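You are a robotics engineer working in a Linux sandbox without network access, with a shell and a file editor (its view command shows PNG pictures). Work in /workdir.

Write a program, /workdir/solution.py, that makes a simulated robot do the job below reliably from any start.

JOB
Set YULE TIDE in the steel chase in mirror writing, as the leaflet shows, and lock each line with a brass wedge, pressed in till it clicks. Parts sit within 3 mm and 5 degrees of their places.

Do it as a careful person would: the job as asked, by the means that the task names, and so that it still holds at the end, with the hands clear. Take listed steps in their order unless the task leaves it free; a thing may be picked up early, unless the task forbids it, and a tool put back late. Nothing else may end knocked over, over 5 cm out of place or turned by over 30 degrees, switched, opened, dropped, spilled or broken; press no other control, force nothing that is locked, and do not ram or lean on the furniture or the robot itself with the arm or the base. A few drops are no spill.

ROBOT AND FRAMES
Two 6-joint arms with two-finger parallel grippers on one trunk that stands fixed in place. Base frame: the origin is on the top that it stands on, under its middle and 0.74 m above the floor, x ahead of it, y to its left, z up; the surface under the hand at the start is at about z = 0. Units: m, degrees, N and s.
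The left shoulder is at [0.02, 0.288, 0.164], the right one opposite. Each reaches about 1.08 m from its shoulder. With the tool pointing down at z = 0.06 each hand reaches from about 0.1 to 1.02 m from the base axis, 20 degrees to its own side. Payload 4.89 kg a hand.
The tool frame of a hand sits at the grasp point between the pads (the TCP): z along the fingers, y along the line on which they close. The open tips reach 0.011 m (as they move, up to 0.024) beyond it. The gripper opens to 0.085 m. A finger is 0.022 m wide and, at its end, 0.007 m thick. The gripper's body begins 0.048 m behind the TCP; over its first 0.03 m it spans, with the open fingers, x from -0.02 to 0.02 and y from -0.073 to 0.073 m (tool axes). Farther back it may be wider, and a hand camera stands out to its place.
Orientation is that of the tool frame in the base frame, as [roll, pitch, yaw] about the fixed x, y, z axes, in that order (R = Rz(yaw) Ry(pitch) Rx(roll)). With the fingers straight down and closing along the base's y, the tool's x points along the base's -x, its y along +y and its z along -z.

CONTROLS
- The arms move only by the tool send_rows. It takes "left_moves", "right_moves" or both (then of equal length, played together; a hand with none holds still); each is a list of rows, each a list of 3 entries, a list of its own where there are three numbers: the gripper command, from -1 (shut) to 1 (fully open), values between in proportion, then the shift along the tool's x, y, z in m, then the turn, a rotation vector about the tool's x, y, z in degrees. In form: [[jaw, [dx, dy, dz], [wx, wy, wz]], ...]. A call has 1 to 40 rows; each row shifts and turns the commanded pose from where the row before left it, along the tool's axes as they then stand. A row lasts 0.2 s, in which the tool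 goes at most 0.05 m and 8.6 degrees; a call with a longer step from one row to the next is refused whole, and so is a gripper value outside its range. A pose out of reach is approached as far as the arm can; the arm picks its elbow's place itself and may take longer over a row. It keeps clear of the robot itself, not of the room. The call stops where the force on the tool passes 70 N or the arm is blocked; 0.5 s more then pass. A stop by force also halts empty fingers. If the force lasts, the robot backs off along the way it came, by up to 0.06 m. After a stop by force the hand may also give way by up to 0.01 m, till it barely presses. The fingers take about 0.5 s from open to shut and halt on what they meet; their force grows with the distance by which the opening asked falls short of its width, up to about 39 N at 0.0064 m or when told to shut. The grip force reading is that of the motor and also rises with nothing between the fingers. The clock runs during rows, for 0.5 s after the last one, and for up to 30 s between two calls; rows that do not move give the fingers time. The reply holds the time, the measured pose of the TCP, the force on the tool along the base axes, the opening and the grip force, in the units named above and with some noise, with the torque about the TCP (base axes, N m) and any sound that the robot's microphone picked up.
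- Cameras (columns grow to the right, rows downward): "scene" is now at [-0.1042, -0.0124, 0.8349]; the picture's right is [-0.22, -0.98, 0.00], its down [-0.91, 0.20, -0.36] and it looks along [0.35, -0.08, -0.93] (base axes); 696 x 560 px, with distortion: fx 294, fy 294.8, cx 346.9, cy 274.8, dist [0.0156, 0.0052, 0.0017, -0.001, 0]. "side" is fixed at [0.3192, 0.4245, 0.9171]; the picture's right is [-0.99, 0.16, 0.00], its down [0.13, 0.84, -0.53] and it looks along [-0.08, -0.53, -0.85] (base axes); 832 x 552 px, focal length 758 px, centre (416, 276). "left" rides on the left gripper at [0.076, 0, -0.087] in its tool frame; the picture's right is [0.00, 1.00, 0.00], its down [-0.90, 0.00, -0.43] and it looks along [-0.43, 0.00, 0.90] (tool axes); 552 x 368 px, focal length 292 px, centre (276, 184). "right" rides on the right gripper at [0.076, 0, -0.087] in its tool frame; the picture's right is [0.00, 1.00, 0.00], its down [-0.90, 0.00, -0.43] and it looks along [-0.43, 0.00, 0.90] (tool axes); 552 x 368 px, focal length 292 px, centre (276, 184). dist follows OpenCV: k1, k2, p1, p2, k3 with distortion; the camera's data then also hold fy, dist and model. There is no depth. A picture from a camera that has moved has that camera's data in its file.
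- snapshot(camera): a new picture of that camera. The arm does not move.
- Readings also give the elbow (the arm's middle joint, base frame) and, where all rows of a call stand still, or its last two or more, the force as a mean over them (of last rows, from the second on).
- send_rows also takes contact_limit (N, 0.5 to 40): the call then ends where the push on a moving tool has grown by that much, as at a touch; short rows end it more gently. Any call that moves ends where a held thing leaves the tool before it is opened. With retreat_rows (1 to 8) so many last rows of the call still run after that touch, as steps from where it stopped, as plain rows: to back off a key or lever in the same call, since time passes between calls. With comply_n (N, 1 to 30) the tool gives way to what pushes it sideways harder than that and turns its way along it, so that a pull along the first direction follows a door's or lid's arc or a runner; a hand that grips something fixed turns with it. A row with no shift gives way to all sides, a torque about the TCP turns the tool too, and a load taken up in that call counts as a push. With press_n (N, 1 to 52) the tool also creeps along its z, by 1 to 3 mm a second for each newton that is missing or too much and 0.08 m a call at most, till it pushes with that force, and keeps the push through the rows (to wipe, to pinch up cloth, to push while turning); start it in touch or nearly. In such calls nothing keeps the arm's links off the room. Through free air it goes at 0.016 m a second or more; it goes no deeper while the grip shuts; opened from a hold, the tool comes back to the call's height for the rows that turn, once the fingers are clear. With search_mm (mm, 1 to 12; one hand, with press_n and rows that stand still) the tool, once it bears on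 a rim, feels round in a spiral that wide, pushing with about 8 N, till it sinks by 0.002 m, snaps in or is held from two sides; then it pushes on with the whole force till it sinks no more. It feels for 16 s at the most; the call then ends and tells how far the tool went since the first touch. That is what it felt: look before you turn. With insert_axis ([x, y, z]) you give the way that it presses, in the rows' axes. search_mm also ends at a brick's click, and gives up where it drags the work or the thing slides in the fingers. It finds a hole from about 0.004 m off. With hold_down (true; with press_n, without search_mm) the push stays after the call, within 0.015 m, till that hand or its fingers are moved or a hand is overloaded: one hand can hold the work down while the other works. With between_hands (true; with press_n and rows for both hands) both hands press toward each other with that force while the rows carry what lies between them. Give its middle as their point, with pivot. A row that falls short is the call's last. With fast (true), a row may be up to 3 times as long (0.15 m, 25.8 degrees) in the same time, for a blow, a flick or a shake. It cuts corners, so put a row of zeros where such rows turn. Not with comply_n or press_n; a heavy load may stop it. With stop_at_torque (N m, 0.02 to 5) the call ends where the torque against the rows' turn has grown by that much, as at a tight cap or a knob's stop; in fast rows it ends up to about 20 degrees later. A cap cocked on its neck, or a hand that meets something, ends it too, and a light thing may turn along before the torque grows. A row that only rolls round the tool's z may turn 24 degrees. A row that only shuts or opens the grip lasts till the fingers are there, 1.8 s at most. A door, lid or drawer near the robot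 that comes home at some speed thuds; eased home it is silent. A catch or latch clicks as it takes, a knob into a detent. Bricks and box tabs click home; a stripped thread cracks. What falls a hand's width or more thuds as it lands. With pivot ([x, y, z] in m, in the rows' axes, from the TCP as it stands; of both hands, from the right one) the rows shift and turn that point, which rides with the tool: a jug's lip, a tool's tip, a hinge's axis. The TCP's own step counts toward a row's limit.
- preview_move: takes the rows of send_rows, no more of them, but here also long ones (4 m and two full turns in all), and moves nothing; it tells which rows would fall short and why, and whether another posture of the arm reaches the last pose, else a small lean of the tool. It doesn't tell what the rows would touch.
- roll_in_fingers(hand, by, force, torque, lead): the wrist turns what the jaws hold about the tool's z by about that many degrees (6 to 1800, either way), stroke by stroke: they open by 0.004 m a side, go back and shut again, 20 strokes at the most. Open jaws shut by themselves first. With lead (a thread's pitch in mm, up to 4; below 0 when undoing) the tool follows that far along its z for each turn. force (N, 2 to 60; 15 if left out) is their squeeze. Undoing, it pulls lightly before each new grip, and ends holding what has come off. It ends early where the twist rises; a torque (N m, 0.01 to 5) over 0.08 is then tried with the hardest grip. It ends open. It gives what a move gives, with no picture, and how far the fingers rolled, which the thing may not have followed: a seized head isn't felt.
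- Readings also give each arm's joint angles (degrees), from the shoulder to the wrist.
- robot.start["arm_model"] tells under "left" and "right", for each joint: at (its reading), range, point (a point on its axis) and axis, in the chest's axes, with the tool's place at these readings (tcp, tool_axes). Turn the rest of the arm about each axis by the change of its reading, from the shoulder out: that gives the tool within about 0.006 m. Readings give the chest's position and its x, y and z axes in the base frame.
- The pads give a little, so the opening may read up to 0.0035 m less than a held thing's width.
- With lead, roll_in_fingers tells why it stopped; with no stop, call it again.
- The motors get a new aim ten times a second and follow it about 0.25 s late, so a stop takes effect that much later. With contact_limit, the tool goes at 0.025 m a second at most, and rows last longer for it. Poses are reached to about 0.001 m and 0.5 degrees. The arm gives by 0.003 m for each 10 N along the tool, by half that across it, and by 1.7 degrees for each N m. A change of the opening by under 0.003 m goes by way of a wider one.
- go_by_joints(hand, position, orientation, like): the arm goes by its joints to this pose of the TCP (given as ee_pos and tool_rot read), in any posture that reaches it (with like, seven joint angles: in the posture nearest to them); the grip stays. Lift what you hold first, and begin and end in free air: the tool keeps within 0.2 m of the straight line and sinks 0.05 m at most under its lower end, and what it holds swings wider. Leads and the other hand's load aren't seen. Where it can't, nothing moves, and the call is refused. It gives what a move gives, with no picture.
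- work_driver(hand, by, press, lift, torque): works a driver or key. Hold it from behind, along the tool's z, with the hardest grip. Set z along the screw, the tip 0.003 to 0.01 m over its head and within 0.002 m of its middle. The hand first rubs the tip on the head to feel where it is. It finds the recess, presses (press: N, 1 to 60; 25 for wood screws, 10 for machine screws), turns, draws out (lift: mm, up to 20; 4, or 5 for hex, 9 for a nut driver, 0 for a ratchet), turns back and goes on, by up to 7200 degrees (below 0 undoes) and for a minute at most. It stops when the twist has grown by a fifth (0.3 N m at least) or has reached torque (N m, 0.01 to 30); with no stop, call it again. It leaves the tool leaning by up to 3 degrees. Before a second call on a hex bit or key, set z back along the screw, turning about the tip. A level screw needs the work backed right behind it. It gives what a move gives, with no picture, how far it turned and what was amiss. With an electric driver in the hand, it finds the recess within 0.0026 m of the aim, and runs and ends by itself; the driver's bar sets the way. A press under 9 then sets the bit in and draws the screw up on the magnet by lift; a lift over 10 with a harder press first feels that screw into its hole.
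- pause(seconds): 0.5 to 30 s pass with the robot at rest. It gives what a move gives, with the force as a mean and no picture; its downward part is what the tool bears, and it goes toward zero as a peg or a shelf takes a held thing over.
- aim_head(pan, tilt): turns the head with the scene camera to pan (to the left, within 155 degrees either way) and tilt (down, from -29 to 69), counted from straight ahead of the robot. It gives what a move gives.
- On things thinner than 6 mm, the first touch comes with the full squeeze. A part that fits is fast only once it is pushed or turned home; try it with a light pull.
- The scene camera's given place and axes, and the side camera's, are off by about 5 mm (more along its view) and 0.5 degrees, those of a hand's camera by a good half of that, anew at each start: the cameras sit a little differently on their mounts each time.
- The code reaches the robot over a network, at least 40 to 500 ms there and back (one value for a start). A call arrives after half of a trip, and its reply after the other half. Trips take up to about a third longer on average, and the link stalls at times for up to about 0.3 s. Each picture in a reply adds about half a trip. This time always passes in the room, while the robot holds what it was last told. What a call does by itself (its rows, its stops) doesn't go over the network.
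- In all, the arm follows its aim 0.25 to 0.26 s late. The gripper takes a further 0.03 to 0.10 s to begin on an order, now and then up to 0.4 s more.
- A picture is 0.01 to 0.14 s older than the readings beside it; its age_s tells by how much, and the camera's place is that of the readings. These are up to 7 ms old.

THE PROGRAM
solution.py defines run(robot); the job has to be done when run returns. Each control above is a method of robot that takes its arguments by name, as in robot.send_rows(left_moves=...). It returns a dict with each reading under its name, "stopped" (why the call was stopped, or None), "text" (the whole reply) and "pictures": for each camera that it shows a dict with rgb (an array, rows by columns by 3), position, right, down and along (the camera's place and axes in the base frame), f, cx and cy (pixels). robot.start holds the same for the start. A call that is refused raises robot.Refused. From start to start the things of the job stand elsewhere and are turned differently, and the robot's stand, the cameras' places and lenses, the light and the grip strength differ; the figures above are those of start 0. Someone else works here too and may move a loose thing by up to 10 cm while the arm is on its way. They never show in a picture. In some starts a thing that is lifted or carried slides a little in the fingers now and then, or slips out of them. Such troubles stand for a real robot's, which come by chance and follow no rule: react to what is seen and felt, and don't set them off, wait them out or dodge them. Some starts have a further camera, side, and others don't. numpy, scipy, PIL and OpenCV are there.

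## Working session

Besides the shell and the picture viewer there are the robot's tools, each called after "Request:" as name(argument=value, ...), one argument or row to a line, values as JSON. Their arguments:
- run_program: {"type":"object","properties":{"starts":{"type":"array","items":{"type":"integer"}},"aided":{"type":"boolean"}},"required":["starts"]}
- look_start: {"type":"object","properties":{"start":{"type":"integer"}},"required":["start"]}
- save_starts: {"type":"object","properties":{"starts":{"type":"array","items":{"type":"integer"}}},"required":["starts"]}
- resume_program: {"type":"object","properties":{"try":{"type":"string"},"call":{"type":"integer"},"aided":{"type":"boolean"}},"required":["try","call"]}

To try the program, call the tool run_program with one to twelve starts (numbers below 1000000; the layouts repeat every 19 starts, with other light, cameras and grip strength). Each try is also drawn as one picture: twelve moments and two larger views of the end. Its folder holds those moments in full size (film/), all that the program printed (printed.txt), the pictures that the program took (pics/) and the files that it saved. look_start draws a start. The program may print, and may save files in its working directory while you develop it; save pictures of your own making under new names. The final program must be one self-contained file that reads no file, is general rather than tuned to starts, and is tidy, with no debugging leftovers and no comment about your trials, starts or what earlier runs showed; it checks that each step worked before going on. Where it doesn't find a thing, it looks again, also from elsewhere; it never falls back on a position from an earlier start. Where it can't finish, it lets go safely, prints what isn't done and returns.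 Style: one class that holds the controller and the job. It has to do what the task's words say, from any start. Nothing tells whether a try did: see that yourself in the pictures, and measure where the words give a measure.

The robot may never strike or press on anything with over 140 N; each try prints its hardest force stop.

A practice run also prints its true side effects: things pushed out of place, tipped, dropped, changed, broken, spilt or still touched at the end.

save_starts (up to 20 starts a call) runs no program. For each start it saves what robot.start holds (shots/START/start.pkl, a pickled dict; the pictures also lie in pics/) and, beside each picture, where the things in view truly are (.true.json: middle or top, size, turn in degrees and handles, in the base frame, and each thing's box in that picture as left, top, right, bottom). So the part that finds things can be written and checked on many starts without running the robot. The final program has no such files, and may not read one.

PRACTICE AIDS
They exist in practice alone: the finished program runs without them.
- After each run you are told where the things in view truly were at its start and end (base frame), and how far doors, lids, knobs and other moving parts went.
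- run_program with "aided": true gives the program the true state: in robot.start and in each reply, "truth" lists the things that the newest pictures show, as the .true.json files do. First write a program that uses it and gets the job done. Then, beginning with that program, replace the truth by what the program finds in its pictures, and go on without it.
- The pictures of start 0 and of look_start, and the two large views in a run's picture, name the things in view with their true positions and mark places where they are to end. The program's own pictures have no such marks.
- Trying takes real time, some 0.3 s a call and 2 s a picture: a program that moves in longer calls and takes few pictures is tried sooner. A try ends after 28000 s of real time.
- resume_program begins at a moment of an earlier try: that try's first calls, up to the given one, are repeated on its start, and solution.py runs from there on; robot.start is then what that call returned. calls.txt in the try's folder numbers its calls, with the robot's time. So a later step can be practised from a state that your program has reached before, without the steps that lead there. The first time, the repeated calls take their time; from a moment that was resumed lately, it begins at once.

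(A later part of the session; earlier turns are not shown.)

```bash
cd /workdir/dev; sed -n 1,330p parts/60_controller.py
```

```text
# ---------------------------------------------------------------- the controller and the job

PARK_HEIGHT = 0.31
MOST_SURVEYS = 14
# Places for the hand cameras, from the chase; y counts toward each hand's own side.
# Each row: where it is, the spot that it looks at, and the way that the hand faces.
HIGH_LOOKS = [((0.24, 0.14, 0.41), (0.24, 0.14, 0), 0), ((0.2, 0.42, 0.41), (0.2, 0.42, 0), 0)]
SLANT_LOOKS = [((0.33, 0.1, 0.39), (0.12, 0.1, 0), 180), ((0.33, 0.47, 0.37), (0.03, 0.38, 0), 195),
               ((0.13, 0.54, 0.37), (0.13, 0.24, 0), -90), ((-0.02, 0.36, 0.37), (0.28, 0.42, 0), 10)]
LOW_LOOKS = [((x, y, 0.29), (x, y, 0), 0) for x, y in ((0.1, 0.26), (-0.11, 0.28), (-0.15, 0.09), (0.12, 0.09))]
CHASE_EYES = {-90: (0, 0, 0.21), 0: (-0.11, 0, 0.19), 90: (0, -0.1, 0.19)}


class Typesetter:
    """Drives the arms through the job, one at a time. A step that fails raises RuntimeError."""

    def __init__(self, robot):
        self.robot, self.reply = robot, robot.start
        self.hand = "left"
        self.aims = {hand: self.tool(hand) for hand in SIDE}
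        self.parks = {}
        self.openings = dict.fromkeys(SIDE, OPEN)
        self.mounts = dict.fromkeys(SIDE, np.eye(4))
        self.gains = {hand: np.ones(3, np.float32) for hand in SIDE}
        self.room, self.chase, self.surveys = UNKNOWN_ROOM, None, 0
        self.slots = [slot for line in LINES for slot in make_slots(*line)]
        self.loose, self.shunned = [], []
        self.held, self.clicked = None, False

    # ------------------------------------------------------------ what is where

    def wanted(self):
        return [slot.name for slot in self.slots if not slot.filled]

    def next_slot(self):
        return next(slot for slot in self.slots if not slot.filled)

    def type_set(self):
        return [make_part(slot.name, self.chase @ slot.pose) for slot in self.slots if slot.filled]

    def things(self, but=None):
        return [part for part in self.loose if part is not but] + self.type_set() + [make_part("chase", self.chase)]

    def forget(self, part):
        self.loose = [other for other in self.loose if other is not part]

    # ------------------------------------------------------------ moving

    def tool(self, hand=None):
        hand = hand or self.hand
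        pose = shift(self.reply[f"{hand}_ee_pos"])
        pose[:3, :3] = Rotation.from_euler("xyz", self.reply[f"{hand}_tool_rot"], degrees=True).as_matrix()
        return pose

    def width(self, hand=None):
        return float(np.clip(self.reply[f"{hand or self.hand}_gripper_width"], 0, OPEN))

    def note(self, reply):
        """Takes in new readings, and notices a wedge's click and the loss of a held part."""
        self.reply = reply
        for sound in re.findall(r"\b(?:snap|click|pop)\b", " ".join(re.findall("heard:.*", reply["text"]))):
            self.clicked = sound != "pop"
        if self.held and self.width() < self.held.width - 0.005:
            name, self.held, self.loose = self.held.name, None, []
            raise RuntimeError(f"the {name} slipped out of the fingers")

    def rows(self, poses):
        steps = inv(np.concatenate([[self.aims[self.hand]], poses[:-1]])) @ poses
        jaw = 2 * self.openings[self.hand] / OPEN - 1
        return {f"{self.hand}_moves": [[jaw, step[:3, 3].tolist(), rotation_of(step).tolist()] for step in steps]}

    def send(self, poses, **options):
        """Moves the tool through the poses; False if the call was stopped."""
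        for first in range(0, len(poses), 40):
            batch = poses[first:first + 40]
            self.reply = self.robot.send_rows(**self.rows(batch), **options)
            miss = rotation_of(inv(batch[-1]) @ self.tool())
            self.aims[self.hand] = batch[-1] @ turn(miss, 0.25 if norm(miss) < 1.5 else 1)
            self.aims[self.hand][:3, 3] = self.tool()[:3, 3]
            self.note(self.reply)
            if self.reply["stopped"]:
                return False
        return True

    def stay(self, rows, **options):
        return self.send(np.array([self.aims[self.hand]] * rows), **options)

    def grip(self, opening):
        if opening != self.openings[self.hand]:
            self.openings[self.hand] = opening
            self.stay(1)

    def move(self, goal):
        return self.send(glide(self.aims[self.hand], goal))

    def feel(self, goal, step=0.002, limit=4):
        """Moves straight and slowly; False if the tool touched something on the way."""
        return self.send(glide(self.aims[self.hand], goal, step), contact_limit=limit)

    def creep(self, goal):
        """Feels its way to goal and takes out what error remains."""
        free = self.feel(goal, 0.005)
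        for _ in range(3):
            if free and difference(self.tool(), goal)[0] > 0.0004:
                free = self.send(np.array([goal] * 3), contact_limit=4)
        return free

    def rise(self, height):
        aim = self.aims[self.hand]
        if aim[2, 3] < height - 0.005:
            self.move(shift((height - aim[2, 3]) * Z) @ aim)

    # ------------------------------------------------------------ keeping clear

    def arm_margin(self, hand, tools):
        """By how much the arm is within its reach and off the robot, the walls and tall things."""
        rods, _, slack = arm_shape(hand, tools)
        base, shoulder, upper_arm, elbow, forearm, wrist, neck, _ = rods.values()
        other = (self.aims if hand == self.hand else self.parks)[OTHER[hand]]
        gripper = hand_balls(OPEN)
        gripper = place_balls(tools, np.vstack([gripper[:-5:3], gripper[-5:]]))
        joints, links = rod_balls([wrist, neck], 3), rod_balls([upper_arm, elbow, forearm], 6)
        whole = np.concatenate([gripper, joints, links], -2)
        knuckle = joints[..., :3, :3]
        return np.min([slack, rod_gap(gripper, [base, shoulder, forearm]) - 0.025,
                       rod_gap(gripper, [upper_arm]) - 0.038, rod_gap(joints, [upper_arm]) - 0.052,
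                       rod_gap(whole, HEAD_POLE) - 0.005,
                       rod_gap(whole, arm_shape(OTHER[hand], other)[0].values()) - 0.03,
                       (wall_distance(self.room, whole) - whole[..., 3]).min(-1),
                       (room_distance(self.room, joints) - joints[..., 3]).min(-1) - 0.015,
                       np.minimum(room_distance(self.room, knuckle), knuckle[..., 2] - 0.04).min(-1) - 0.085], axis=0)

    def reaching_cost(self, hand, tools):
        return (tightness(self.arm_margin(hand, tools), 0.03) + 0.7 * (hand != self.hand)
                + 5 * np.maximum(-SIDE[hand] * tools[..., 1, 3], 0))

    def headroom(self, tools):
        """How far the hand and its load are from large things and above all small ones."""
        balls = hand_balls(self.width())
        if self.held:
            load = place(self.held.pose, corners_of(self.held.name))
            balls = np.vstack([balls, np.column_stack([load, np.zeros(len(load))])])
        balls = place_balls(tools, balls)
        return (np.minimum(room_distance(self.room, balls), balls[..., 2] - 0.045) - balls[..., 3]).min(-1)

    def space_at(self, points, but=None):
        """Distance of points from everything that stands on the table and the mat."""
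        return np.minimum(distance_from(self.things(but), points), room_distance(self.room, points))

    def hand_gap(self, tools, balls, but=None):
        """The least gap between the hand and anything at all."""
        points, mat = place(tools, balls[:, :3]), self.room.mat
        ground = np.minimum(points[..., 2], box_distance(points, mat.pose, mat.half))
        return (np.minimum(ground, self.space_at(points, but)) - balls[:, 3]).min(-1)

    def routes(self, goal):
        """Ways to goal, each as straight legs: direct, over the top, and by the table's middle."""
        start = self.aims[self.hand]
        top = max(start[2, 3], goal[2, 3])
        heights = sorted({top, max(top, 0.16), max(top, 0.22), max(top, PARK_HEIGHT), max(top, 0.35)})
        for long_way in (False, True):
            yield [glide(start, goal, long_way=long_way)]
        for by_middle, height, long_way in product((False, True), heights, (False, True)):
            up, over = (shift((height - pose[2, 3]) * Z) @ pose for pose in (start, goal))
            across = [glide(up, over, long_way=long_way)]
            if by_middle:
                middle = across[0][len(across[0]) // 2]
                middle = turn(swing(middle[:3, 2], -Z)) @ middle
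                middle[:3, 3] = 0.36, middle[1, 3] / 2, height
                across = [glide(up, middle), glide(middle, over)]
            yield [glide(start, up), *across, glide(over, goal)]

    def is_clear(self, poses):
        """Whether a way is safe; it may be as tight as its ends are while it is close to them."""
        margins, gaps = self.arm_margin(self.hand, poses), self.headroom(poses)
        least = np.full(len(poses), 0.015)
        for end in (0, -1):
            close = norm(poses[:, :2, 3] - poses[end, :2, 3], axis=1) < 0.02
            least[close] = np.minimum(least[close], gaps[end] - 0.003)
        return (margins.min() > min(0, margins[0]) - 0.002 and (gaps >= least).all()
                and np.abs(np.diff(arm_shape(self.hand, poses)[1])).max() < 60)

    def travel(self, goal, *beyond):
        """Takes the hand to goal through free air; False if there is no way, or if the arm could
        not go on from there to the poses beyond."""
        clear = (legs for legs in self.routes(goal) if self.is_clear(np.concatenate([[self.aims[self.hand]], *legs])))
        for legs in islice(clear, 4):
            stride = 1 + sum(map(len, legs)) // 25
            outline = np.array([pose for leg in legs for pose in leg[::-stride][::-1]] + list(beyond))
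            if "every row is in reach" not in self.robot.preview_move(**self.rows(outline))["text"]:
                continue
            for leg in legs:
                metres, degrees = difference(leg[-1], self.aims[self.hand])
                if metres > 0.002 or degrees > 1:
                    if not self.send(leg) or difference(self.tool(), leg[-1])[0] > 0.015:
                        raise RuntimeError("the arm was stopped on its way")
            return True
        return False

    def park(self):
        """Takes the hand high up and as far to its own side as there is room."""
        self.grip(OPEN)
        for y in np.arange(0.45, 0.2, -0.03):
            pose = shift([0.42, SIDE[self.hand] * y, PARK_HEIGHT]) @ pointing_down(0)
            if self.arm_margin(self.hand, pose) > 0.005 and self.travel(pose):
                break
        self.parks[self.hand] = self.aims[self.hand]

    def use(self, hand):
        if hand != self.hand:
            self.park()
            self.hand = hand

    # ------------------------------------------------------------ looking

    def picture(self):
        self.note(self.robot.pause(seconds=0.5))
        hand, gains = self.hand, self.gains[self.hand]
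        picture = self.robot.snapshot(camera=hand)["pictures"][hand]
        if (gains == 1).all() and (balanced := white_balance(picture["rgb"])) is not None:
            gains[:] = balanced
        balls = robot_balls({h: self.tool(h) for h in SIDE}, {h: self.width(h) for h in SIDE}, hand)
        return make_view(picture, hand, self.mounts[hand], gains, balls)

    def look(self, target, eye, hands=SIDE, yaw=None):
        """A view of target from about eye, or None if no hand gets there."""
        options = grid(np.arange(-180, 180, 15), (-25, -10, 5, 20),
                       (-0.04, 0, 0.04, 0.08), (-0.04, 0, 0.04), (0, 0.04))
        cameras = pointing_down(options[:, 0], options[:, 1]) @ CAMERA
        cameras[:, :3, 3] = eye + options[:, 2:]
        right, down, ahead = place(inv(cameras), target[None])[:, 0].T
        off_centre = np.hypot(right / ahead / 2, down / ahead + 0.15)
        tools = cameras[off_centre < 0.22] @ inv(CAMERA)
        costs = (norm(options[:, 2:], axis=1) / 0.03 + 3 * off_centre)[off_centre < 0.22]
        costs += tightness(self.headroom(tools) - 0.012, 0.004)
        ways = []
        for hand in hands:
            wanted = self.aims[hand] if yaw is None else pointing_down(yaw, -25)
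            totals = costs + self.reaching_cost(hand, tools) + difference(wanted, tools)[1] / (45 if yaw is not None else 90)
            ways += [(totals[i], hand, tools[i]) for i in np.argsort(totals)[:4] if totals[i] < np.inf]
        for _, hand, tool in sorted(ways, key=lambda way: way[0]):
            self.use(hand)
            self.grip(OPEN)
            if self.travel(tool):
                return self.picture()
        return None

    def sweep(self, middle, looks):
        """Views from these places about middle, each hand on its own side."""
        views = []
        for hand, (eye, target, yaw) in product((self.hand, OTHER[self.hand]), looks):
            side = np.array([1, SIDE[hand], 1])
            views.append(self.look(middle + side * target, middle + side * eye, [hand], SIDE[hand] * yaw))
        return [view for view in views if view]

    def calibrate(self, views):
        """Finds how the cameras sit on their mounts, and corrects the views by that."""
        middle = self.chase[:3, 3]
        more = [self.look(middle, middle + eye, [hand], yaw)
                for hand, (yaw, eye) in product((self.hand, OTHER[self.hand]), CHASE_EYES.items())]
        views += [view for view in more if view]
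        self.chase, self.mounts = calibrate(views, self.chase)
        for view in views:
            view.camera = view.camera @ self.mounts[view.hand]

    def survey(self):
        """Looks over the whole table, from other places each time."""
        aside = turn(Z, 140 * self.surveys)[:3, 0] * (0.04 if self.surveys else 0)
        for x, y in product((0.28, 0.48), (0.12, 0.35)):
            views = self.sweep(aside, [((x, y, 0.41), (x, y, 0), 0)])
            if found := find_chase(views):
                break
        else:
            raise RuntimeError("the chase is not to be seen")
        if not self.surveys or difference(found.pose, self.chase)[0] > 0.004:
            self.chase = found.pose
        views += self.sweep(self.chase[:3, 3] + aside, HIGH_LOOKS)
        if not self.surveys:
            self.room = map_room(views, self.chase)
        views += self.sweep(self.chase[:3, 3] + aside, SLANT_LOOKS + LOW_LOOKS)
        if not self.surveys:
            self.calibrate(views)
        self.surveys += 1
        self.room = map_room(views, self.chase)
        self.loose = find_parts(views, self.room, self.chase, self.type_set(), self.wanted())

    def identify(self, guess, spot, views):
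        """The best fit at a spot, and whether it is beyond doubt."""
        site = (spot, patches(views, spot, 0.05, self.things(but=guess)),
                supports(spot, self.room.mat, self.chase, self.type_set()))
        fits = recognise(*site, [*LETTERS, WEDGE], UPRIGHT)
        if best_of(fits).quality < 0.72 or best_of(fits).name == WEDGE:
            fits += recognise(*site, sorted(set(self.wanted())), FALLEN)
        best = best_of(fits)
        rivals = [fit for fit in fits if fit.name != best.name or fit.pose[:3, 2] @ best.pose[:3, 2] < 0.7]
        return best, best.quality > FIRM and all(fit.merit < 0.94 * best.merit for fit in rivals)

    def inspect(self, guess):
        """What lies where a part was last seen, by views from close by; None if nothing does."""
        spot, length = guess.pose[:3, 3], unit(guess.pose[:3, 1] * [1, 1, 0] + 1e-6 * X)
        eyes = [spot + 0.17 * Z]
        for side in (length, np.cross(Z, length)):
            eyes += sorted((spot + 0.11 * way + 0.135 * Z for way in (side, -side)),
                           key=lambda eye: norm(eye - 0.3 * X))
        views, part = [], None
        for eye in eyes:
            hidden = room_distance(self.room, np.linspace(spot, eye, 12)[3:]).min() == 0
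            if (not hidden or len(views) < 2) and (view := self.look(spot, eye)):
                views.append(view)
                if len(views) > 1:
                    part, sure = self.identify(guess, spot, views)
                    needed = 2 + (tilt_of(part.pose) > 5) + 2 * (tilt_of(part.pose) > 45)
                    if part.quality < 0.35 or (sure and len(views) >= needed):
                        break
                    spot = part.pose[:3, 3]
        self.forget(guess)
        if not part or part.quality < 0.5:
            return None
        self.loose = [part] + [other for other in self.loose if distance_from([part], other.pose[:3, 3]) > 0.005]
        return part

    def find(self, name):
        """A loose part of this name, just seen from close by; one that lies in the chase comes
        first. A block that has fallen over is hard to read, so one that may be it will do."""
        def promise(part):
            in_chase = box_distance(part.pose[:3, 3], self.chase, SHAPES["chase"].half + Z) < 0
            return part.odds.get(name, 0) + 0.2 * in_chase
```

```bash
cd /workdir/dev; sed -n 330,620p parts/60_controller.py
```

```text
        for again in range(4):
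            if again and self.surveys < MOST_SURVEYS:
                self.survey()
            for guess in sorted(self.loose, key=promise, reverse=True)[:3]:
                if guess.odds.get(name, 0) > 0.75 and (part := self.inspect(guess)):
                    if part.name == name or (tilt_of(part.pose) > 45 and part.odds.get(name, 0) > 0.85):
                        return part
                    part.odds = {part.name: 1}
        raise RuntimeError(f"no {name} is to be seen")

    def follow_chase(self, views):
        """Checks that the chase is where it was, and keeps up with a small shift."""
        held = [make_part(self.held.name, self.tool() @ self.held.pose)] if self.held else []
        seen = patches(views, self.chase[:3, 3], 0.13, self.type_set() + held, 0.0009)
        fit = refine("chase", self.chase[None], seen, (0.005, 0.005, 0, 0, 0, 3), WIDE_SEARCH)
        if fit.quality < 0.4 and fit.shown > 0.3:
            self.loose = []
            raise RuntimeError("the chase is not where it was")
        metres, degrees = difference(fit.pose, self.chase)
        if fit.quality > 0.75 and not self.held and (metres > 0.002 or degrees > 1):
            self.chase = fit.pose

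    def is_in_place(self, part, slot):
        metres, degrees = difference(part.pose @ likenesses(part.name), self.chase @ slot.pose)
        return part.name == slot.name and ((metres < 0.0025) & (degrees < 4)).any()

    def is_seated(self, slot, views):
        pose = self.chase @ slot.pose
        others = [thing for thing in self.things() if difference(thing.pose, pose)[0] > 0.001]
        fit = refine(slot.name, pose[None], patches(views, pose[:3, 3], 0.04, others), LYING_FLAT)
        return fit.quality > 0.5 and self.is_in_place(fit, slot)

    def misplaced(self, slots):
        """Those of these slots whose parts are not seen to sit in them."""
        middle, views = self.chase[:3, 3], []
        for side in (SIDE[self.hand] * Y, -X, -SIDE[self.hand] * Y):
            if slots and (view := self.look(middle, middle + 0.08 * side + 0.18 * Z)):
                views.append(view)
                self.follow_chase(views)
                slots = [slot for slot in slots if not self.is_seated(slot, views)]
        return slots

    def proofread(self):
        """Checks the open end of the line; a block that is out of its place counts as loose again."""
        for slot in reversed([slot for slot in self.slots if slot.filled]):
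            if slot.name == WEDGE or not self.misplaced([slot]):
                break
            slot.filled = False
            self.loose.insert(0, make_part(slot.name, self.chase @ slot.pose))

    # ------------------------------------------------------------ handling

    def rate(self, part, poses, grasps, width, costs, slot=None):
        """The ways in which either hand can make these grasps of the part, with their costs."""
        ways, tools = [], poses @ grasps
        costs = costs + (lean_of(tools) / 60) ** 2
        for tool in self.shunned:
            metres, degrees = difference(tool, tools)
            costs = costs + 15 * ((metres < 0.01) & (degrees < 15))
        stations = [tools, backed_off(tools)] + ([self.chase @ slot.pose @ grasps] if slot else [])
        reaching = {hand: np.max([self.reaching_cost(hand, at) for at in stations], 0)
                    + difference(self.aims[hand], tools)[1] / 360 for hand in SIDE}
        for spare, cost in ((0.014, 0), (0.008, 1)):
            gaps = self.hand_gap(tools, gripping_balls(width, width + spare), part)
            for hand in SIDE:
                totals = costs + cost + tightness(gaps - 0.0015, 0.004) + reaching[hand]
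                ways += [SimpleNamespace(cost=totals[i], hand=hand, pose=poses[i], tool=tools[i], slot=slot,
                                         width=width, opening=width + spare)
                         for i in np.argsort(totals)[:4] if totals[i] < np.inf]
        return ways

    def ways_to_take(self, part, slot=None):
        """Ways to take a part, the best first: to set it at once, or else to lay it down better."""
        half, ways = SHAPES[part.name].half, []
        if slot and slot.name == part.name and tilt_of(part.pose) < 45:
            poses, grasps = map(np.array, zip(*product(part.pose @ likenesses(part.name), setting_grasps(part.name))))
            ways = self.rate(part, poses, grasps, 2 * half[1], 0, slot)
            yield from sorted((way for way in ways if way.cost < 10), key=lambda way: way.cost)
        ways = [way for way in ways if way.cost >= 10]
        for axis, width in enumerate(2 * half):
            grasps, holds = shifting_grasps(part.name, axis)
            costs = 3 * (1 - holds) + resting_costs(part.name, grasps, gripping_balls(width, width + 0.014))
            usable = (holds > 0.35) & (costs < np.inf) & (lean_of(part.pose @ grasps) < MOST_LEAN)
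            if usable.any():
                ways += self.rate(part, np.array([part.pose] * usable.sum()), grasps[usable], width, costs[usable])
        yield from sorted(ways, key=lambda way: way.cost)

    def pick_up(self, part, slot):
        """Lifts a part; True if it is held so that it can be set in the slot."""
        for way in self.ways_to_take(part, slot):
            self.use(way.hand)
            self.grip(way.opening)
            if self.travel(backed_off(way.tool), way.tool):
                break
        else:
            self.loose = self.loose[1:] + [part]
            raise RuntimeError(f"there is no way to take the {part.name}")
        seen = patches([self.picture()], part.pose[:3, 3], 0.05, self.things(but=part))
        fit = refine(part.name, part.pose[None], seen, LYING_FLAT)
        metres, degrees = difference(fit.pose, part.pose)
        if fit.quality < 0.3 or metres > 0.004 or degrees > 6:
            raise RuntimeError(f"the {part.name} is not where it was")
        if not (self.creep(0.6 * way.tool + 0.4 * backed_off(way.tool)) and self.feel(way.tool)):
            self.shunned.append(way.tool)
            raise RuntimeError(f"the fingers met something at the {part.name}")
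        self.grip(0)
        if abs(self.width() - way.width) > 0.004:
            raise RuntimeError(f"the fingers missed the {part.name}")
        pose = inv(self.tool()) @ way.pose
        axis = pose[:3, np.abs(pose[1, :3]).argmax()]
        pose = nudge(pose, np.r_[-pose[1, 3] * Y, swing(axis, np.sign(axis[1]) * Y)])
        self.held = SimpleNamespace(name=part.name, pose=pose, width=self.width())
        self.forget(part)
        self.move(backed_off(way.tool))
        return way.slot is not None

    def release(self):
        opening, self.held = self.held.width + 0.011, None
        self.grip(opening)
        self.move(backed_off(self.aims[self.hand]))

    def ways_to_lay(self):
        """Poses on free spots of the mat in which the held part can be laid, the best first."""
        name, mat, ways = self.held.name, self.room.mat, []
        spots = MAP_POINTS[::6, ::6].reshape(-1, 3) + 0.02 * Z
        space = np.minimum(self.space_at(spots), 0.025 - box_distance(spots, mat.pose, mat.half + Z))
        costs = 3 * tightness(space - 0.03, 0.03) + norm(spots - self.tool()[:3, 3], axis=1)
        index, yaws = grid(np.argsort(costs)[:40], np.arange(0, 360, 30)).T
        balls = gripping_balls(self.held.width, self.held.width + 0.011)
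        for steps, attitude in RESTS:
            poses = shift(spots[index]) @ turn(Z, yaws) @ attitude
            poses[:, 2, 3] = MAT_TOP + depth_below(name, attitude)
            tools = poses @ inv(self.held.pose)
            if lean_of(tools[0]) < MOST_LEAN + 10:
                totals = (10 * steps + costs[index] + tightness(self.hand_gap(tools, balls) + 0.002, 0.01)
                          + np.maximum(*(self.reaching_cost(self.hand, at) for at in (tools, backed_off(tools))))
                          + difference(self.tool(), tools)[1] / 180)
                for yaw in np.unique(yaws):
                    i = np.where(yaws == yaw, totals, np.inf).argmin()
                    part = make_part(name, poses[i])
                    if yaws[i] == yaw and totals[i] < np.inf:
                        ways.append(SimpleNamespace(cost=totals[i], part=part, steps=steps))
        ways.sort(key=lambda way: way.cost)
        for way in ways:
            if any(then.cost < 10 * way.steps for then in self.ways_to_take(way.part, self.next_slot())):
                yield way.part
        yield from (way.part for way in ways)

    def put_down(self):
        """Lays the held part on the mat, upright if the grip allows it."""
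        for part in self.ways_to_lay():
            tool = part.pose @ inv(self.held.pose)
            if self.travel(backed_off(tool), tool):
                break
        else:
            raise RuntimeError(f"there is no way to lay down the {self.held.name}")
        self.loose.insert(0, part)
        if self.feel(shift(0.016 * Z) @ tool, 0.005):
            self.feel(shift(-0.004 * Z) @ tool, 0.001, 3)
        if self.tool()[2, 3] > tool[2, 3] + 0.01:
            part.odds = {}
            raise RuntimeError("something lies on the spot")
        self.release()

    def insert(self, slot):
        """Sets the held part into its pocket and pushes a block up against the line; False if it
        does not go in."""
        def tool_at(height):
            gap = 0.0005 if slot.name == WEDGE else 0.008
            return self.chase @ shift([-gap, 0, height]) @ slot.pose @ inv(self.held.pose)

        def offset():
            return (inv(self.chase @ slot.pose) @ self.tool() @ self.held.pose)[:3, 3]

        if not self.travel(tool_at(HOVER), tool_at(0)):
            raise RuntimeError("there is no way to the chase")
        self.follow_chase([self.picture()])
        if not (self.creep(tool_at(0.03)) and self.creep(tool_at(0.014))):
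            return False
        self.feel(tool_at(-0.003))
        if offset()[2] > 0.003:
            self.stay(3, press_n=8, search_mm=3)
        if offset()[2] > 0.006 and not self.clicked:
            return False
        if slot.name != WEDGE:
            self.move(shift(0.0025 * Z) @ self.aims[self.hand])
            for _ in range(2):
                if offset()[0] < -0.002:
                    self.feel(shift((0.004 - offset()[0]) * self.chase[:3, 0]) @ self.aims[self.hand], 0.001)
        self.release()
        return True

    def lock(self, slot):
        """Presses the wedge home with the shut fingertips, clear of the block beside it; False
        if it has not clicked."""
        wedge = make_part(WEDGE, self.chase @ slot.pose)
        self.loose.insert(0, wedge)
        tools = wedge.pose @ shift([-0.006, 0, SHAPES[WEDGE].top + tip_reach(0)]) @ pointing_down([0, 180])
        for hand, tool in sorted(product(SIDE, tools), key=lambda way: self.reaching_cost(*way)
                                 + difference(self.aims[way[0]], way[1])[1] / 90):
            self.use(hand)
            self.grip(0)
            if self.travel(backed_off(tool), tool):
                break
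        else:
            raise RuntimeError("there is no way to the wedge")
        if self.creep(shift(0.015 * Z) @ tool):
            self.feel(shift(-0.002 * Z) @ tool)
            for force in (15, 30, 45):
                self.stay(3, press_n=force)
                if self.clicked:
                    break
        self.move(backed_off(self.aims[self.hand]))
        locked, self.clicked = self.clicked, False
        if locked:
            self.forget(wedge)
        return locked

    def free_hand(self):
        """Lifts the hand clear and lays down anything that it holds."""
        if not self.held and self.openings[self.hand] == 0:
            self.grip(min(self.width() + 0.011, OPEN))
        self.rise(0.11)
        if self.held:
            self.put_down()

    # ------------------------------------------------------------ the job

    def step(self):
        """Sets the next part, or else lays it where it can be taken better."""
        self.free_hand()
        slot = self.next_slot()
        part = self.find(slot.name)
        if self.is_in_place(part, slot):
            self.forget(part)
            slot.filled = slot.name != WEDGE or self.lock(slot)
        elif self.pick_up(part, slot):
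            slot.filled = self.insert(slot) and (slot.name != WEDGE or self.lock(slot))
            self.free_hand()
            self.proofread()
        else:
            return
        if not slot.filled:
            raise RuntimeError(f"the {slot.name} is not in its place")

    def begin(self):
        for hand in SIDE:
            self.hand = hand
            self.rise(PARK_HEIGHT)
        for hand in SIDE:
            self.hand = hand
            self.park()

    def withdraw(self):
        self.free_hand()
        self.park()

    def let_go(self):
        """Sets the held part down right under the hand."""
        self.feel(shift(-self.tool()[2, 3] * Z) @ self.aims[self.hand], 0.003)
        self.release()

    def attempt(self, action):
        try:
            action()
        except (RuntimeError, self.robot.Refused) as trouble:
            print(f"Setback: {trouble}.")
            return False
        return True

    def run(self):
        setbacks = not self.attempt(self.begin)
        for _ in range(50):
            if self.wanted() and setbacks < 10:
                setbacks += not self.attempt(self.step)
        for _ in range(3):
            if self.attempt(self.withdraw):
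                break
            if self.held:
                self.attempt(self.let_go)
        print(f"Not set: {', '.join(self.wanted())}." if self.wanted() else "Both lines are set and locked.")


def run(robot):
    Typesetter(robot).run()
```

```bash
cd /workdir/dev; cat ed.py; cat t29.py; cat t31.py; cat devrun.py
```

```text
def sub(f,*pairs):
    p='/workdir/dev/parts/'+f if not f.startswith('/') else f; s=open(p).read()
    for a,b in zip(pairs[::2],pairs[1::2]):
        assert s.count(a)==1,(f,s.count(a),a); s=s.replace(a,b)
    open(p,'w').write(s)
def between(f,a,b,new):
    p='/workdir/dev/parts/'+f if not f.startswith('/') else f; s=open(p).read()
    assert s.count(a)==1,(f,s.count(a),a); i=s.index(a); j=s.index(b,i) if b else len(s); open(p,'w').write(s[:i]+new+s[j:])
# why is there no way to take a part
from lib import *
class Fake:
    Refused=KeyError
    def __init__(s):
        s.T={h:shift([0.5,0.25*SIDE[h],0.31])@pointing_down(0) for h in SIDE}; s.w=dict.fromkeys(SIDE,OPEN); s.start=s.read(); s.n=0; s.rows=0; s.hold=0
    def read(s):
        r=dict(text='',stopped=None)
        for h,T in s.T.items(): r[h+'_ee_pos']=T[:3,3].copy(); r[h+'_tool_rot']=Rotation.from_matrix(T[:3,:3]).as_euler('xyz',degrees=True); r[h+'_gripper_width']=s.w[h]
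        return r
    def send_rows(s,**kw):
        s.n+=1
        for h in SIDE:
            for j,d,w in kw.get(h+'_moves',[]):
                assert norm(d)<=0.05 and norm(w)<=8.6
                s.T[h]=s.T[h]@shift(d)@turn(w); s.w[h]=max((j+1)/2*OPEN,s.hold); s.rows+=1
        return s.read()
    def preview_move(s,**kw): return dict(text='every row is in reach')
    def pause(s,**kw): return s.read()
def setup(s):
    R,parts,chase=pickle.load(open(f'../tmp/map{s}.pkl','rb'))
    f=Fake(); t=Typesetter(f); t.room=R; t.chase=chase; t.loose=parts
    for h in SIDE: t.hand=h; t.park()
    return f,t
if __name__=='__main__':
    f,t=setup(int(sys.argv[1])); xy=np.array(sys.argv[2:4],float)/1e3
    part=min(t.loose,key=lambda p:norm(p.pose[:2,3]-xy)); print(part.name,part.pose[:3,3],tilt_of(part.pose),'parks',[p[:3,3].round(2) for p in t.parks.values()],t.room.low,t.room.high)
    for axis,width in enumerate(2*SHAPES[part.name].half):
        g,hold=shifting_grasps(part.name,axis); c=resting_costs(part.name,g,gripping_balls(width,width+0.014))
        ok=(hold>0.35)&(c<np.inf)&(lean_of(part.pose@g)<MOST_LEAN); T=part.pose@g[ok]
        if not ok.any(): continue
        gap=t.hand_gap(T,gripping_balls(width,width+0.008),part)
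        for h in SIDE:
            m=np.minimum(t.arm_margin(h,T),t.arm_margin(h,backed_off(T))); i=np.minimum(m,(gap-0.0015)*3).argmax()
            print('axis',axis,h,'n',ok.sum(),'gap ok',(gap>0.0015).sum(),'arm ok',(m>0).sum(),'both',((gap>0.0015)&(m>0)).sum(),'best gap %.4f m %.3f'%(gap[i],m[i]),'z',T[i,:3,2].round(2),'x',T[i,:3,0].round(2),'slack %.3f'%arm_shape(h,T[i])[2])
    print([(w.hand,round(w.cost,1)) for w in t.ways_to_take(part,t.slots[4] if part.name==WEDGE else None)][:10])
# coverage: for which part poses is there a way to take it
from t29 import *
from rd import show_map
for s in map(int,sys.argv[1:]):
    f,t=setup(s); rng=np.random.default_rng(s); c=t.chase[:3,3]; res=[]; t0=time.time(); t.loose=[]
    while len(res)<110:
        name=rng.choice(list('YULETID')+[WEDGE]*2); p=c+[rng.uniform(-0.22,0.25),rng.choice([-1,1])*rng.uniform(0.2,0.38),0]
        if min(np.hypot(p[0]-0.06,abs(p[1])-0.42)-0.14,p[0]-0.07)<0: continue
        e=box_distance(p,t.room.mat.pose,t.room.mat.half+Z); pose=shift(p+Z*(SHAPES[name].half[2]+(MAT_TOP if e<0.02 else 0)))@turn(Z,rng.uniform(0,360))
        if t.space_at(place(pose,corners_of(name))).min()<0.004: continue
        part=make_part(name,pose); t.loose=[part]; slot=[q for q in t.slots if q.name==name][0]
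        w=next(t.ways_to_take(part,slot),None); res.append((part,w)); t.loose=[]
    im=show_map(t.room,[],s)
    for p,w in res:
        q=place(p.pose,grid([-1,1],[-1,1],[0])*SHAPES[p.name].half); q=np.int32(np.round((q[:,1::-1]-[MAP_Y[0],MAP_X[0]])/CELL*2+0.5)); q=np.int32([len(MAP_Y)*2-1-60,len(MAP_X)*2-1-40]-q)
        cv2.polylines(im,[cv2.convexHull(q)],True,(255,0,0) if w is None else (0,170,0) if w.cost<10 else (150,150,150),2 if w is None else 1)
    cv2.imwrite(f'../tmp/cov{s}.png',im[...,::-1]); print(s,'no way',sum(w is None for p,w in res),'of',len(res),'%.0f s'%(time.time()-t0)); pickle.dump([p for p,w in res if w is None],open(f'../tmp/noway{s}.pkl','wb'))
"""dev only: runs sol.py with a log of calls and a trace of what it decides"""
import sys,pickle,time,traceback,os,zlib
os.environ.setdefault('OMP_NUM_THREADS','1'); os.environ.setdefault('OPENBLAS_NUM_THREADS','1')
sys.path.insert(0,'/workdir/dev')
import sol
from sol import *
cv2.setNumThreads(1)
np.set_printoptions(suppress=True,precision=4,linewidth=170)
class Logged:
    def __init__(s,robot):
        s._r=robot; s.start=robot.start; s.Refused=robot.Refused; s.n=0; s.truth=None; s.f=open('calls.pkl','wb'); s.put('start',{},{k:v for k,v in robot.start.items() if k!='pictures'})
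    def put(s,*a): pickle.dump(a,s.f); s.f.flush()
    def __getattr__(s,n):
        f=getattr(s._r,n)
        def g(**kw):
            r=f(**kw); s.n+=1; s.put(n,kw,r)
            if n=='snapshot' and r.get('truth'): s.truth=r['truth']
            if n=='preview_move' and 'every row' not in r['text']: say('preview:',r['text'][:150])
            if n=='send_rows':
                if r['stopped'] and 'contact_limit' not in kw: say('stopped:',str(r['stopped'])[:110])
                for l in r['text'].split('\n'):
                    if 'heard' in l or 'leant' in l: say('text:',l[:150])
            return r
        return g
def read_log(p):
    L=[]
    with open(p,'rb') as f:
        while True:
            try: L.append(pickle.load(f))
            except EOFError: return L
class Replay:
    Refused=KeyError
    def __init__(s,p,stop=None): s.L=read_log(p); s.start=s.L[0][2]; s.n=0; s.truth=None; s.stop=stop
    def __getattr__(s,n):
        def g(**kw):
            s.n+=1
            if s.n>=len(s.L) or s.n==s.stop: raise EOFError('end of log')
            m,k,r=s.L[s.n]
            if m!=n: raise EOFError(f'diverged at {s.n}: {m} vs {n}')
            if n=='snapshot' and r.get('truth'): s.truth=r['truth']
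            return r
        return g
ROBOT=None; OUT=None
def say(*a): print('[%d]'%ROBOT.n,*a,file=OUT,flush=True)
def name_of(t):
    n=t['name']; return 'wedge' if 'wedge' in n else n.split()[1].upper() if 'block' in n else 'chase' if 'chase' in n else None
def versus(name,pose):
    T=[t for t in ROBOT.truth or [] if name_of(t) not in(None,'chase')]
    if not T: return ''
    t=min(T,key=lambda t:norm(t['centre']-pose[:3,3])); dy=(np.degrees(np.arctan2(pose[1,0],pose[0,0]))-t['yaw']+90)%180-90
    return '| true %s t%d err %s dyaw %.1f'%(name_of(t),t['tilt'],((pose[:3,3]-t['centre'])*1e3).round(1),dy)
_refine=sol.refine
def traced(name,starts,seen,doubt,*a):
    fit=_refine(name,starts,seen,doubt,*a); who=sys._getframe(1).f_code.co_name
    if who in('pick_up','follow_held','follow_chase','is_seated','confirm'):
        d=inv(starts[0])@fit.pose
        if who!='is_seated' or fit.quality<0.62 or norm(d[:3,3])>0.0013 or norm(rotation_of(d))>2:
            say('   ',who,name,'q%.2f'%fit.quality,'d',(d[:3,3]*1e3).round(1),rotation_of(d).round(1),versus(name,fit.pose) if who=='follow_held' else '')
    return fit
sol.refine=traced
class Dev(Typesetter):
    only_survey=False
    def survey(s):
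        t=time.process_time(); super().survey()
        say('SURVEY',s.surveys,'cpu %.0f'%(time.process_time()-t),'chase',s.chase[:2,3],'%.2f'%rotation_of(s.chase)[2],' '.join('%s(%.0f,%.0f t%.0f q%.2f)'%(p.name,*p.pose[:2,3]*1e3,tilt_of(p.pose),p.quality) for p in s.loose))
        if OUT.name=='trace.txt': pickle.dump((s.room,s.loose,s.chase,s.mounts),open('room%d.pkl'%s.surveys,'wb'))
        if s.only_survey: raise EOFError('survey only')
    def look(s,target,eye,*a):
        v=super().look(target,eye,*a)
        if v is None or norm(v.camera[:3,3]-eye)>0.07: say('    look from',np.round(eye,2),'->',v and v.camera[:3,3].round(2))
        return v
    def identify(s,guess,spot,views):
        p,sure=super().identify(guess,spot,views)
        say('  identify',len(views),p.name,'t%.0f q%.2f'%(tilt_of(p.pose),p.quality),'sure' if sure else 'unsure',p.pose[:3,3].round(3),{k:round(float(v),2) for k,v in p.odds.items() if v>0.8 and k!=p.name},versus(p.name,p.pose))
        return p,sure
    def ways_to_take(s,part,slot=None):
        top=sys._getframe(1).f_code.co_name=='pick_up'
        for way in super().ways_to_take(part,slot):
            G=inv(way.pose)@way.tool
            if top: say('  way %s %s c%.1f %s lean%.0f ax%d sp%.0f'%(part.name,way.hand,way.cost,'SET' if way.slot else 'shift',lean_of(way.tool),np.abs(G[:3,1]).argmax(),(way.opening-way.width)*1e3))
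            yield way
    def send(s,poses,**kw):
        ok=super().send(poses,**kw)
        if s.slot is not None and s.held and ('press_n' in kw or kw.get('contact_limit') and (not ok or s.tool()[2,3]<0.055)) or 'press_n' in kw:
            o=(inv(s.chase@s.slot.pose)@s.tool()@(s.held.pose if s.held else np.eye(4)))
            say('    ','search' if 'search_mm' in kw else 'press' if 'press_n' in kw else 'feel',ok,(o[:3,3]*1e3).round(1),rotation_of(o).round(1) if s.held else '',s.reply[s.hand+'_wrist_force'],str(s.reply['stopped'] or '')[:90] if 'press_n' in kw else '')
        return ok
    def picture(s):
        v=super().picture()
        if s.held and ROBOT.truth:
            P=s.tool()@s.held.pose; T=[t for t in ROBOT.truth if name_of(t) not in(None,'chase')]
            t=min(T,key=lambda t:norm(t['centre']-P[:3,3])); d=(t['centre']-P[:3,3])@s.tool()[:3,:3]*1e3
            if norm(d)>1.8 or abs(t['tilt']-tilt_of(P))>2.5: say('    SLID',name_of(t),d.round(1),'tilt',t['tilt'],'vs %.0f'%tilt_of(P),'yaw',t['yaw'])
        return v
    slot=None
    def insert(s,slot):
        s.slot=slot; say('INSERT',slot.name,s.hand,'clock %.0f'%s.reply['clock']); return super().insert(slot)
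    def step(s):
        s.slot=None
        try: super().step()
        except RuntimeError as e: say('SETBACK',e); raise
    def put_down(s):
        super().put_down(); p=s.loose[0]; say('LAID',p.name,p.pose[:3,3].round(3),'t%.0f lean%.0f'%(tilt_of(p.pose),lean_of(s.tool())))
def run(robot,only_survey=False):
    global ROBOT,OUT
    ROBOT=Logged(robot); OUT=open('trace.txt','w'); t=Dev(ROBOT); t.only_survey=only_survey; t0=time.time()
    try: t.run()
    except EOFError: pass
    except Exception: print(traceback.format_exc()[-1200:])
    print('calls',ROBOT.n,'clock',t.reply['clock'],'real %.0f cpu %.0f'%(time.time()-t0,time.process_time()))
def replay(folder,stop=None,cls=Dev,quiet=False):
    global ROBOT,OUT
    ROBOT=Replay(folder+'/calls.pkl',stop); OUT=open('/dev/null','w') if quiet else sys.stdout; t=cls(ROBOT)
    try: t.run()
    except EOFError as e: print(e)
    return t
```

```bash
cd /workdir; ls runs | tail -40 | tr '\n' ' '; grep -n "I " runs/015_start2/trace.txt | head -40 | cut -c1-220; echo; grep -n " I " runs/014_start2/trace.txt | head -30 | cut -c1-200
```

```text
011_start15 011_start16 011_start17 011_start18 011_start20 011_start25 011_start27 012_start14 012_start20 013_start14 014_start0 014_start11 014_start13 014_start16 014_start18 014_start2 014_start3 014_start4 014_start5 014_start6 014_start7 014_start8 015_start0 015_start1 015_start10 015_start12 015_start14 015_start15 015_start16 015_start17 015_start18 015_start2 015_start7 015_start9 016_start0 016_start1 016_start2 016_start3 016_start4 016_start5 58:[401]   identify 2 I t90 q0.85 unsure [0.195 0.176 0.007] {} | true I t90 err [0.4 0.1 0. ] dyaw -36.3
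59:[407]   identify 3 I t90 q0.83 sure [0.195 0.176 0.007] {} | true I t90 err [0.4 0.3 0. ] dyaw -36.2
60:[411]   identify 4 I t90 q0.82 sure [0.195 0.176 0.007] {} | true I t90 err [0.4 0.2 0. ] dyaw -36.2
61:[415]   identify 5 I t90 q0.80 sure [0.195 0.176 0.007] {} | true I t90 err [0.5 0.3 0. ] dyaw -36.2
62:[415]   way I left c23.1 shift lean20 ax1 sp14
63:[420]     pick_up I q0.65 d [0.  0.1 0.1] [-0.2  0.  -0. ] 
64:[434] LAID I [0.378 0.174 0.016] t90 lean20
65:[443]   identify 2 I t90 q0.95 sure [0.378 0.178 0.016] {} | true I t90 err [0.1 3.6 0. ] dyaw 37.1
66:[447]   identify 3 I t90 q0.97 sure [0.378 0.178 0.016] {} | true I t90 err [0.3 3.7 0. ] dyaw 37.3
67:[451]   identify 4 I t90 q0.98 sure [0.378 0.178 0.016] {} | true I t90 err [0.4 3.5 0. ] dyaw 37.3
68:[455]   identify 5 I t90 q0.88 sure [0.378 0.178 0.016] {} | true I t90 err [0.3 3.6 0. ] dyaw 37.3
69:[455]   way I left c20.9 shift lean0 ax2 sp14
70:[460]     pick_up I q0.79 d [ 0.  -0.3  0.5] [0.1 0.  0. ] 
71:[473] LAID I [0.378 0.174 0.016] t90 lean0
72:[482]   identify 2 I t90 q0.93 sure [0.377 0.174 0.016] {} | true I t90 err [0.2 0.9 0. ] dyaw 13.1
73:[486]   identify 3 I t90 q0.97 sure [0.377 0.174 0.016] {} | true I t90 err [0.2 1.  0. ] dyaw 13.1
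74:[490]   identify 4 I t90 q0.93 sure [0.38  0.175 0.016] {} | true I t90 err [2.8 2.4 0. ] dyaw 13.1
75:[494]   identify 5 I t90 q0.90 sure [0.377 0.174 0.016] {} | true I t90 err [0.2 1.  0. ] dyaw 13.1
76:[494]   way I left c20.9 shift lean0 ax2 sp14
77:[499]     pick_up I q0.93 d [ 0.  -0.1 -0.1] [-0.3  0.   0. ] 
78:[512] LAID I [0.378 0.174 0.016] t90 lean0
79:[521]   identify 2 I t90 q0.94 sure [0.382 0.175 0.016] {} | true I t90 err [2.6 2.3 0. ] dyaw 13.2
80:[525]   identify 3 I t90 q1.00 sure [0.382 0.175 0.016] {} | true I t90 err [2.6 2.3 0. ] dyaw 13.0
81:[529]   identify 4 I t90 q1.00 sure [0.381 0.175 0.016] {} | true I t90 err [2.4 2.3 0. ] dyaw 13.0
82:[533]   identify 5 I t90 q0.92 sure [0.381 0.175 0.016] {} | true I t90 err [2.4 2.3 0. ] dyaw 13.1
83:[533]   way I left c20.9 shift lean0 ax2 sp14
84:[538]     pick_up I q0.93 d [ 0.  -0.2 -0.2] [-0.2  0.   0. ] 
85:[551] LAID I [0.378 0.174 0.016] t90 lean0
86:[560]   identify 2 I t90 q1.00 sure [0.382 0.175 0.016] {} | true I t90 err [3.7 2.  0. ] dyaw 13.0
87:[564]   identify 3 I t90 q1.02 sure [0.382 0.175 0.016] {} | true I t90 err [3.6 2.2 0. ] dyaw 13.0
88:[568]   identify 4 I t90 q1.01 sure [0.381 0.175 0.016] {} | true I t90 err [3.4 2.2 0. ] dyaw 13.0
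89:[572]   identify 5 I t90 q0.91 sure [0.381 0.175 0.016] {} | true I t90 err [3.4 2.2 0. ] dyaw 13.0
90:[572]   way I left c20.9 shift lean0 ax2 sp14
91:[577]     pick_up I q0.93 d [ 0.  -0.3  0.1] [-0.1  0.   0. ] 
92:[590] LAID I [0.378 0.174 0.016] t90 lean0
93:[599]   identify 2 I t90 q1.01 sure [0.382 0.176 0.016] {} | true I t90 err [3.  1.9 0. ] dyaw 13.4
94:[603]   identify 3 I t90 q1.00 sure [0.382 0.176 0.016] {} | true I t90 err [2.9 2.2 0. ] dyaw 13.4
95:[607]   identify 4 I t90 q1.01 sure [0.382 0.176 0.016] {} | true I t90 err [2.7 2.2 0. ] dyaw 13.4
96:[611]   identify 5 I t90 q0.91 sure [0.382 0.176 0.016] {} | true I t90 err [2.7 2.3 0. ] dyaw 13.4
97:[611]   way I left c20.9 shift lean0 ax2 sp14

62:[392]   identify 2 I t90 q0.87 sure [0.195 0.176 0.007] {} | true I t90 err [-0.3 -0.5  0. ] dyaw -36.1
63:[397]   identify 3 I t90 q0.75 sure [0.195 0.176 0.007] {} | true I t90 err [-0.1 -0.2  0. ] dyaw -36.5
64:[401]   identify 4 I t90 q0.72 sure [0.195 0.176 0.007] {} | true I t90 err [ 0.1 -0.1  0. ] dyaw -36.3
66:[405]   identify 5 I t90 q0.73 sure [0.195 0.176 0.007] {} | true I t90 err [0.3 0.  0. ] dyaw -36.3
67:[405]   way I left c23.5 shift lean30 ax1 sp14
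68:[410]     pick_up I q0.76 d [ 0.  -0.2  0.2] [-0.2  0.   0. ] 
69:[426] LAID I [0.432 0.228 0.016] t90 lean30
70:[435]   identify 2 I t90 q0.96 sure [0.435 0.229 0.016] {} | true I t90 err [2.4 0.  0. ] dyaw -1.1
71:[439]   identify 3 I t90 q0.93 sure [0.435 0.229 0.016] {} | true I t90 err [2.3 0.4 0. ] dyaw -1.2
72:[443]   identify 4 I t90 q0.95 sure [0.435 0.229 0.016] {} | true I t90 err [2.2 0.5 0. ] dyaw -1.2
73:[447]   identify 5 I t90 q0.80 sure [0.435 0.23  0.016] {} | true I t90 err [2.5 0.5 0. ] dyaw -1.3
74:[447]   way I left c21.0 shift lean0 ax2 sp14
75:[452]     pick_up I q0.91 d [0.  0.8 0.5] [0.1 0.  0. ] 
76:[464] LAID I [0.432 0.246 0.016] t90 lean0
77:[473]   identify 2 I t90 q1.03 sure [0.431 0.244 0.016] {} | true I t90 err [-0.4 -2.7  0. ] dyaw -46.7
78:[477]   identify 3 I t90 q0.94 sure [0.431 0.244 0.016] {} | true I t90 err [ 0.1 -2.6  0. ] dyaw -46.5
79:[481]   identify 4 I t90 q0.86 sure [0.431 0.247 0.016] {} | true I t90 err [0.3 0.2 0. ] dyaw -46.5
80:[481]   way I left c21.0 shift lean0 ax2 sp14
81:[486]     pick_up I q0.91 d [0.  0.5 0.1] [ 0.6  0.  -0. ] 
82:[501] LAID I [0.414 0.246 0.016] t90 lean0
83:[510]   identify 2 I t90 q1.04 sure [0.413 0.243 0.016] {} | true I t90 err [-0.9 -2.8  0. ] dyaw -47.4
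84:[514]   identify 3 I t90 q0.96 sure [0.413 0.243 0.016] {} | true I t90 err [-0.5 -2.8  0. ] dyaw -47.2
85:[518]   identify 4 I t90 q0.79 sure [0.414 0.246 0.016] {} | true I t90 err [-0.2  0.1  0. ] dyaw -47.1
86:[518]   way I left c21.0 shift lean0 ax2 sp14
87:[523]     pick_up I q0.69 d [0.  0.3 0.1] [ 0.2  0.  -0. ] 
88:[537] LAID I [0.414 0.246 0.016] t90 lean0
89:[546]   identify 2 I t90 q1.03 sure [0.414 0.245 0.016] {} | true I t90 err [-0.4 -2.6  0. ] dyaw -47.5
90:[550]   identify 3 I t90 q0.95 sure [0.414 0.245 0.016] {} | true I t90 err [ 0.  -2.5  0. ] dyaw -47.2
91:[554]   identify 4 I t90 q0.95 sure [0.414 0.248 0.016] {} | true I t90 err [0.3 0.3 0. ] dyaw -47.2
92:[554]   way I left c21.0 shift lean0 ax2 sp14
```

```bash
cd /workdir; for s in 0 7; do echo == $s; grep -n -B6 -A3 "slipped" runs/015_start$s/trace.txt | cut -c1-220 | head -60; done
```

```text
== 0
136-[734] preview: left hand would fall short: row 16 (row 16: the arm would meet the other arm; short by 0.013 m and 0.0 degrees; no clear posture reaches the last pose
137-[734]   way wedge left c5.5 SET lean0 ax1 sp8
138-[735] preview: left hand would fall short: row 16 (row 16: the arm would meet the other arm; short by 0.022 m and 0.0 degrees; no clear posture reaches the last pose
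139-[735]   way wedge right c13.1 shift lean20 ax1 sp14
140-[742]     pick_up wedge q0.76 d [-0.1 -0.3  0. ] [0.  0.  0.4] 
141-[749] stopped: stopped in row 3 (right hand): the held thing left the tool; the commanded pose is now the measured one
142:[749] SETBACK the wedge slipped out of the fingers
143-[848] SURVEY 2 cpu 23 chase [ 0.2696 -0.0438] -90.04 V(399,-274 t0 q0.90) P(230,106 t0 q0.87) F(319,-194 t0 q0.86) wedge(247,-416 t90 q0.80)
144-[858]   identify 2 wedge t90 q0.87 sure [ 0.246 -0.415  0.008] {} | true wedge t90 err [-0.6  1.7  0. ] dyaw -0.1
145-[859] preview: right hand would fall short: row 5, 6, 7, 8, 9 (row 5: the arm would meet the robot's body; short by 0.003 m and 3.0 degrees; another posture of the a
== 7
59-[350]   way wedge left c2.2 SET lean0 ax1 sp8
60-[351]   way wedge left c2.2 SET lean0 ax1 sp8
61-[351]   way wedge left c2.6 SET lean0 ax1 sp8
62-[351]   way wedge left c2.7 SET lean0 ax1 sp8
63-[351]   way wedge right c11.4 shift lean20 ax0 sp14
64-[358]     pick_up wedge q0.83 d [0.3 0.1 0. ] [ 0.   0.  -0.2] 
65:[365] SETBACK the wedge slipped out of the fingers
66-[400]     look from [ 0.62 -0.44  0.37] -> None
67-[400]     look from [ 0.42 -0.51  0.37] -> None
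68-[427]     look from [0.62 0.5  0.37] -> None
```

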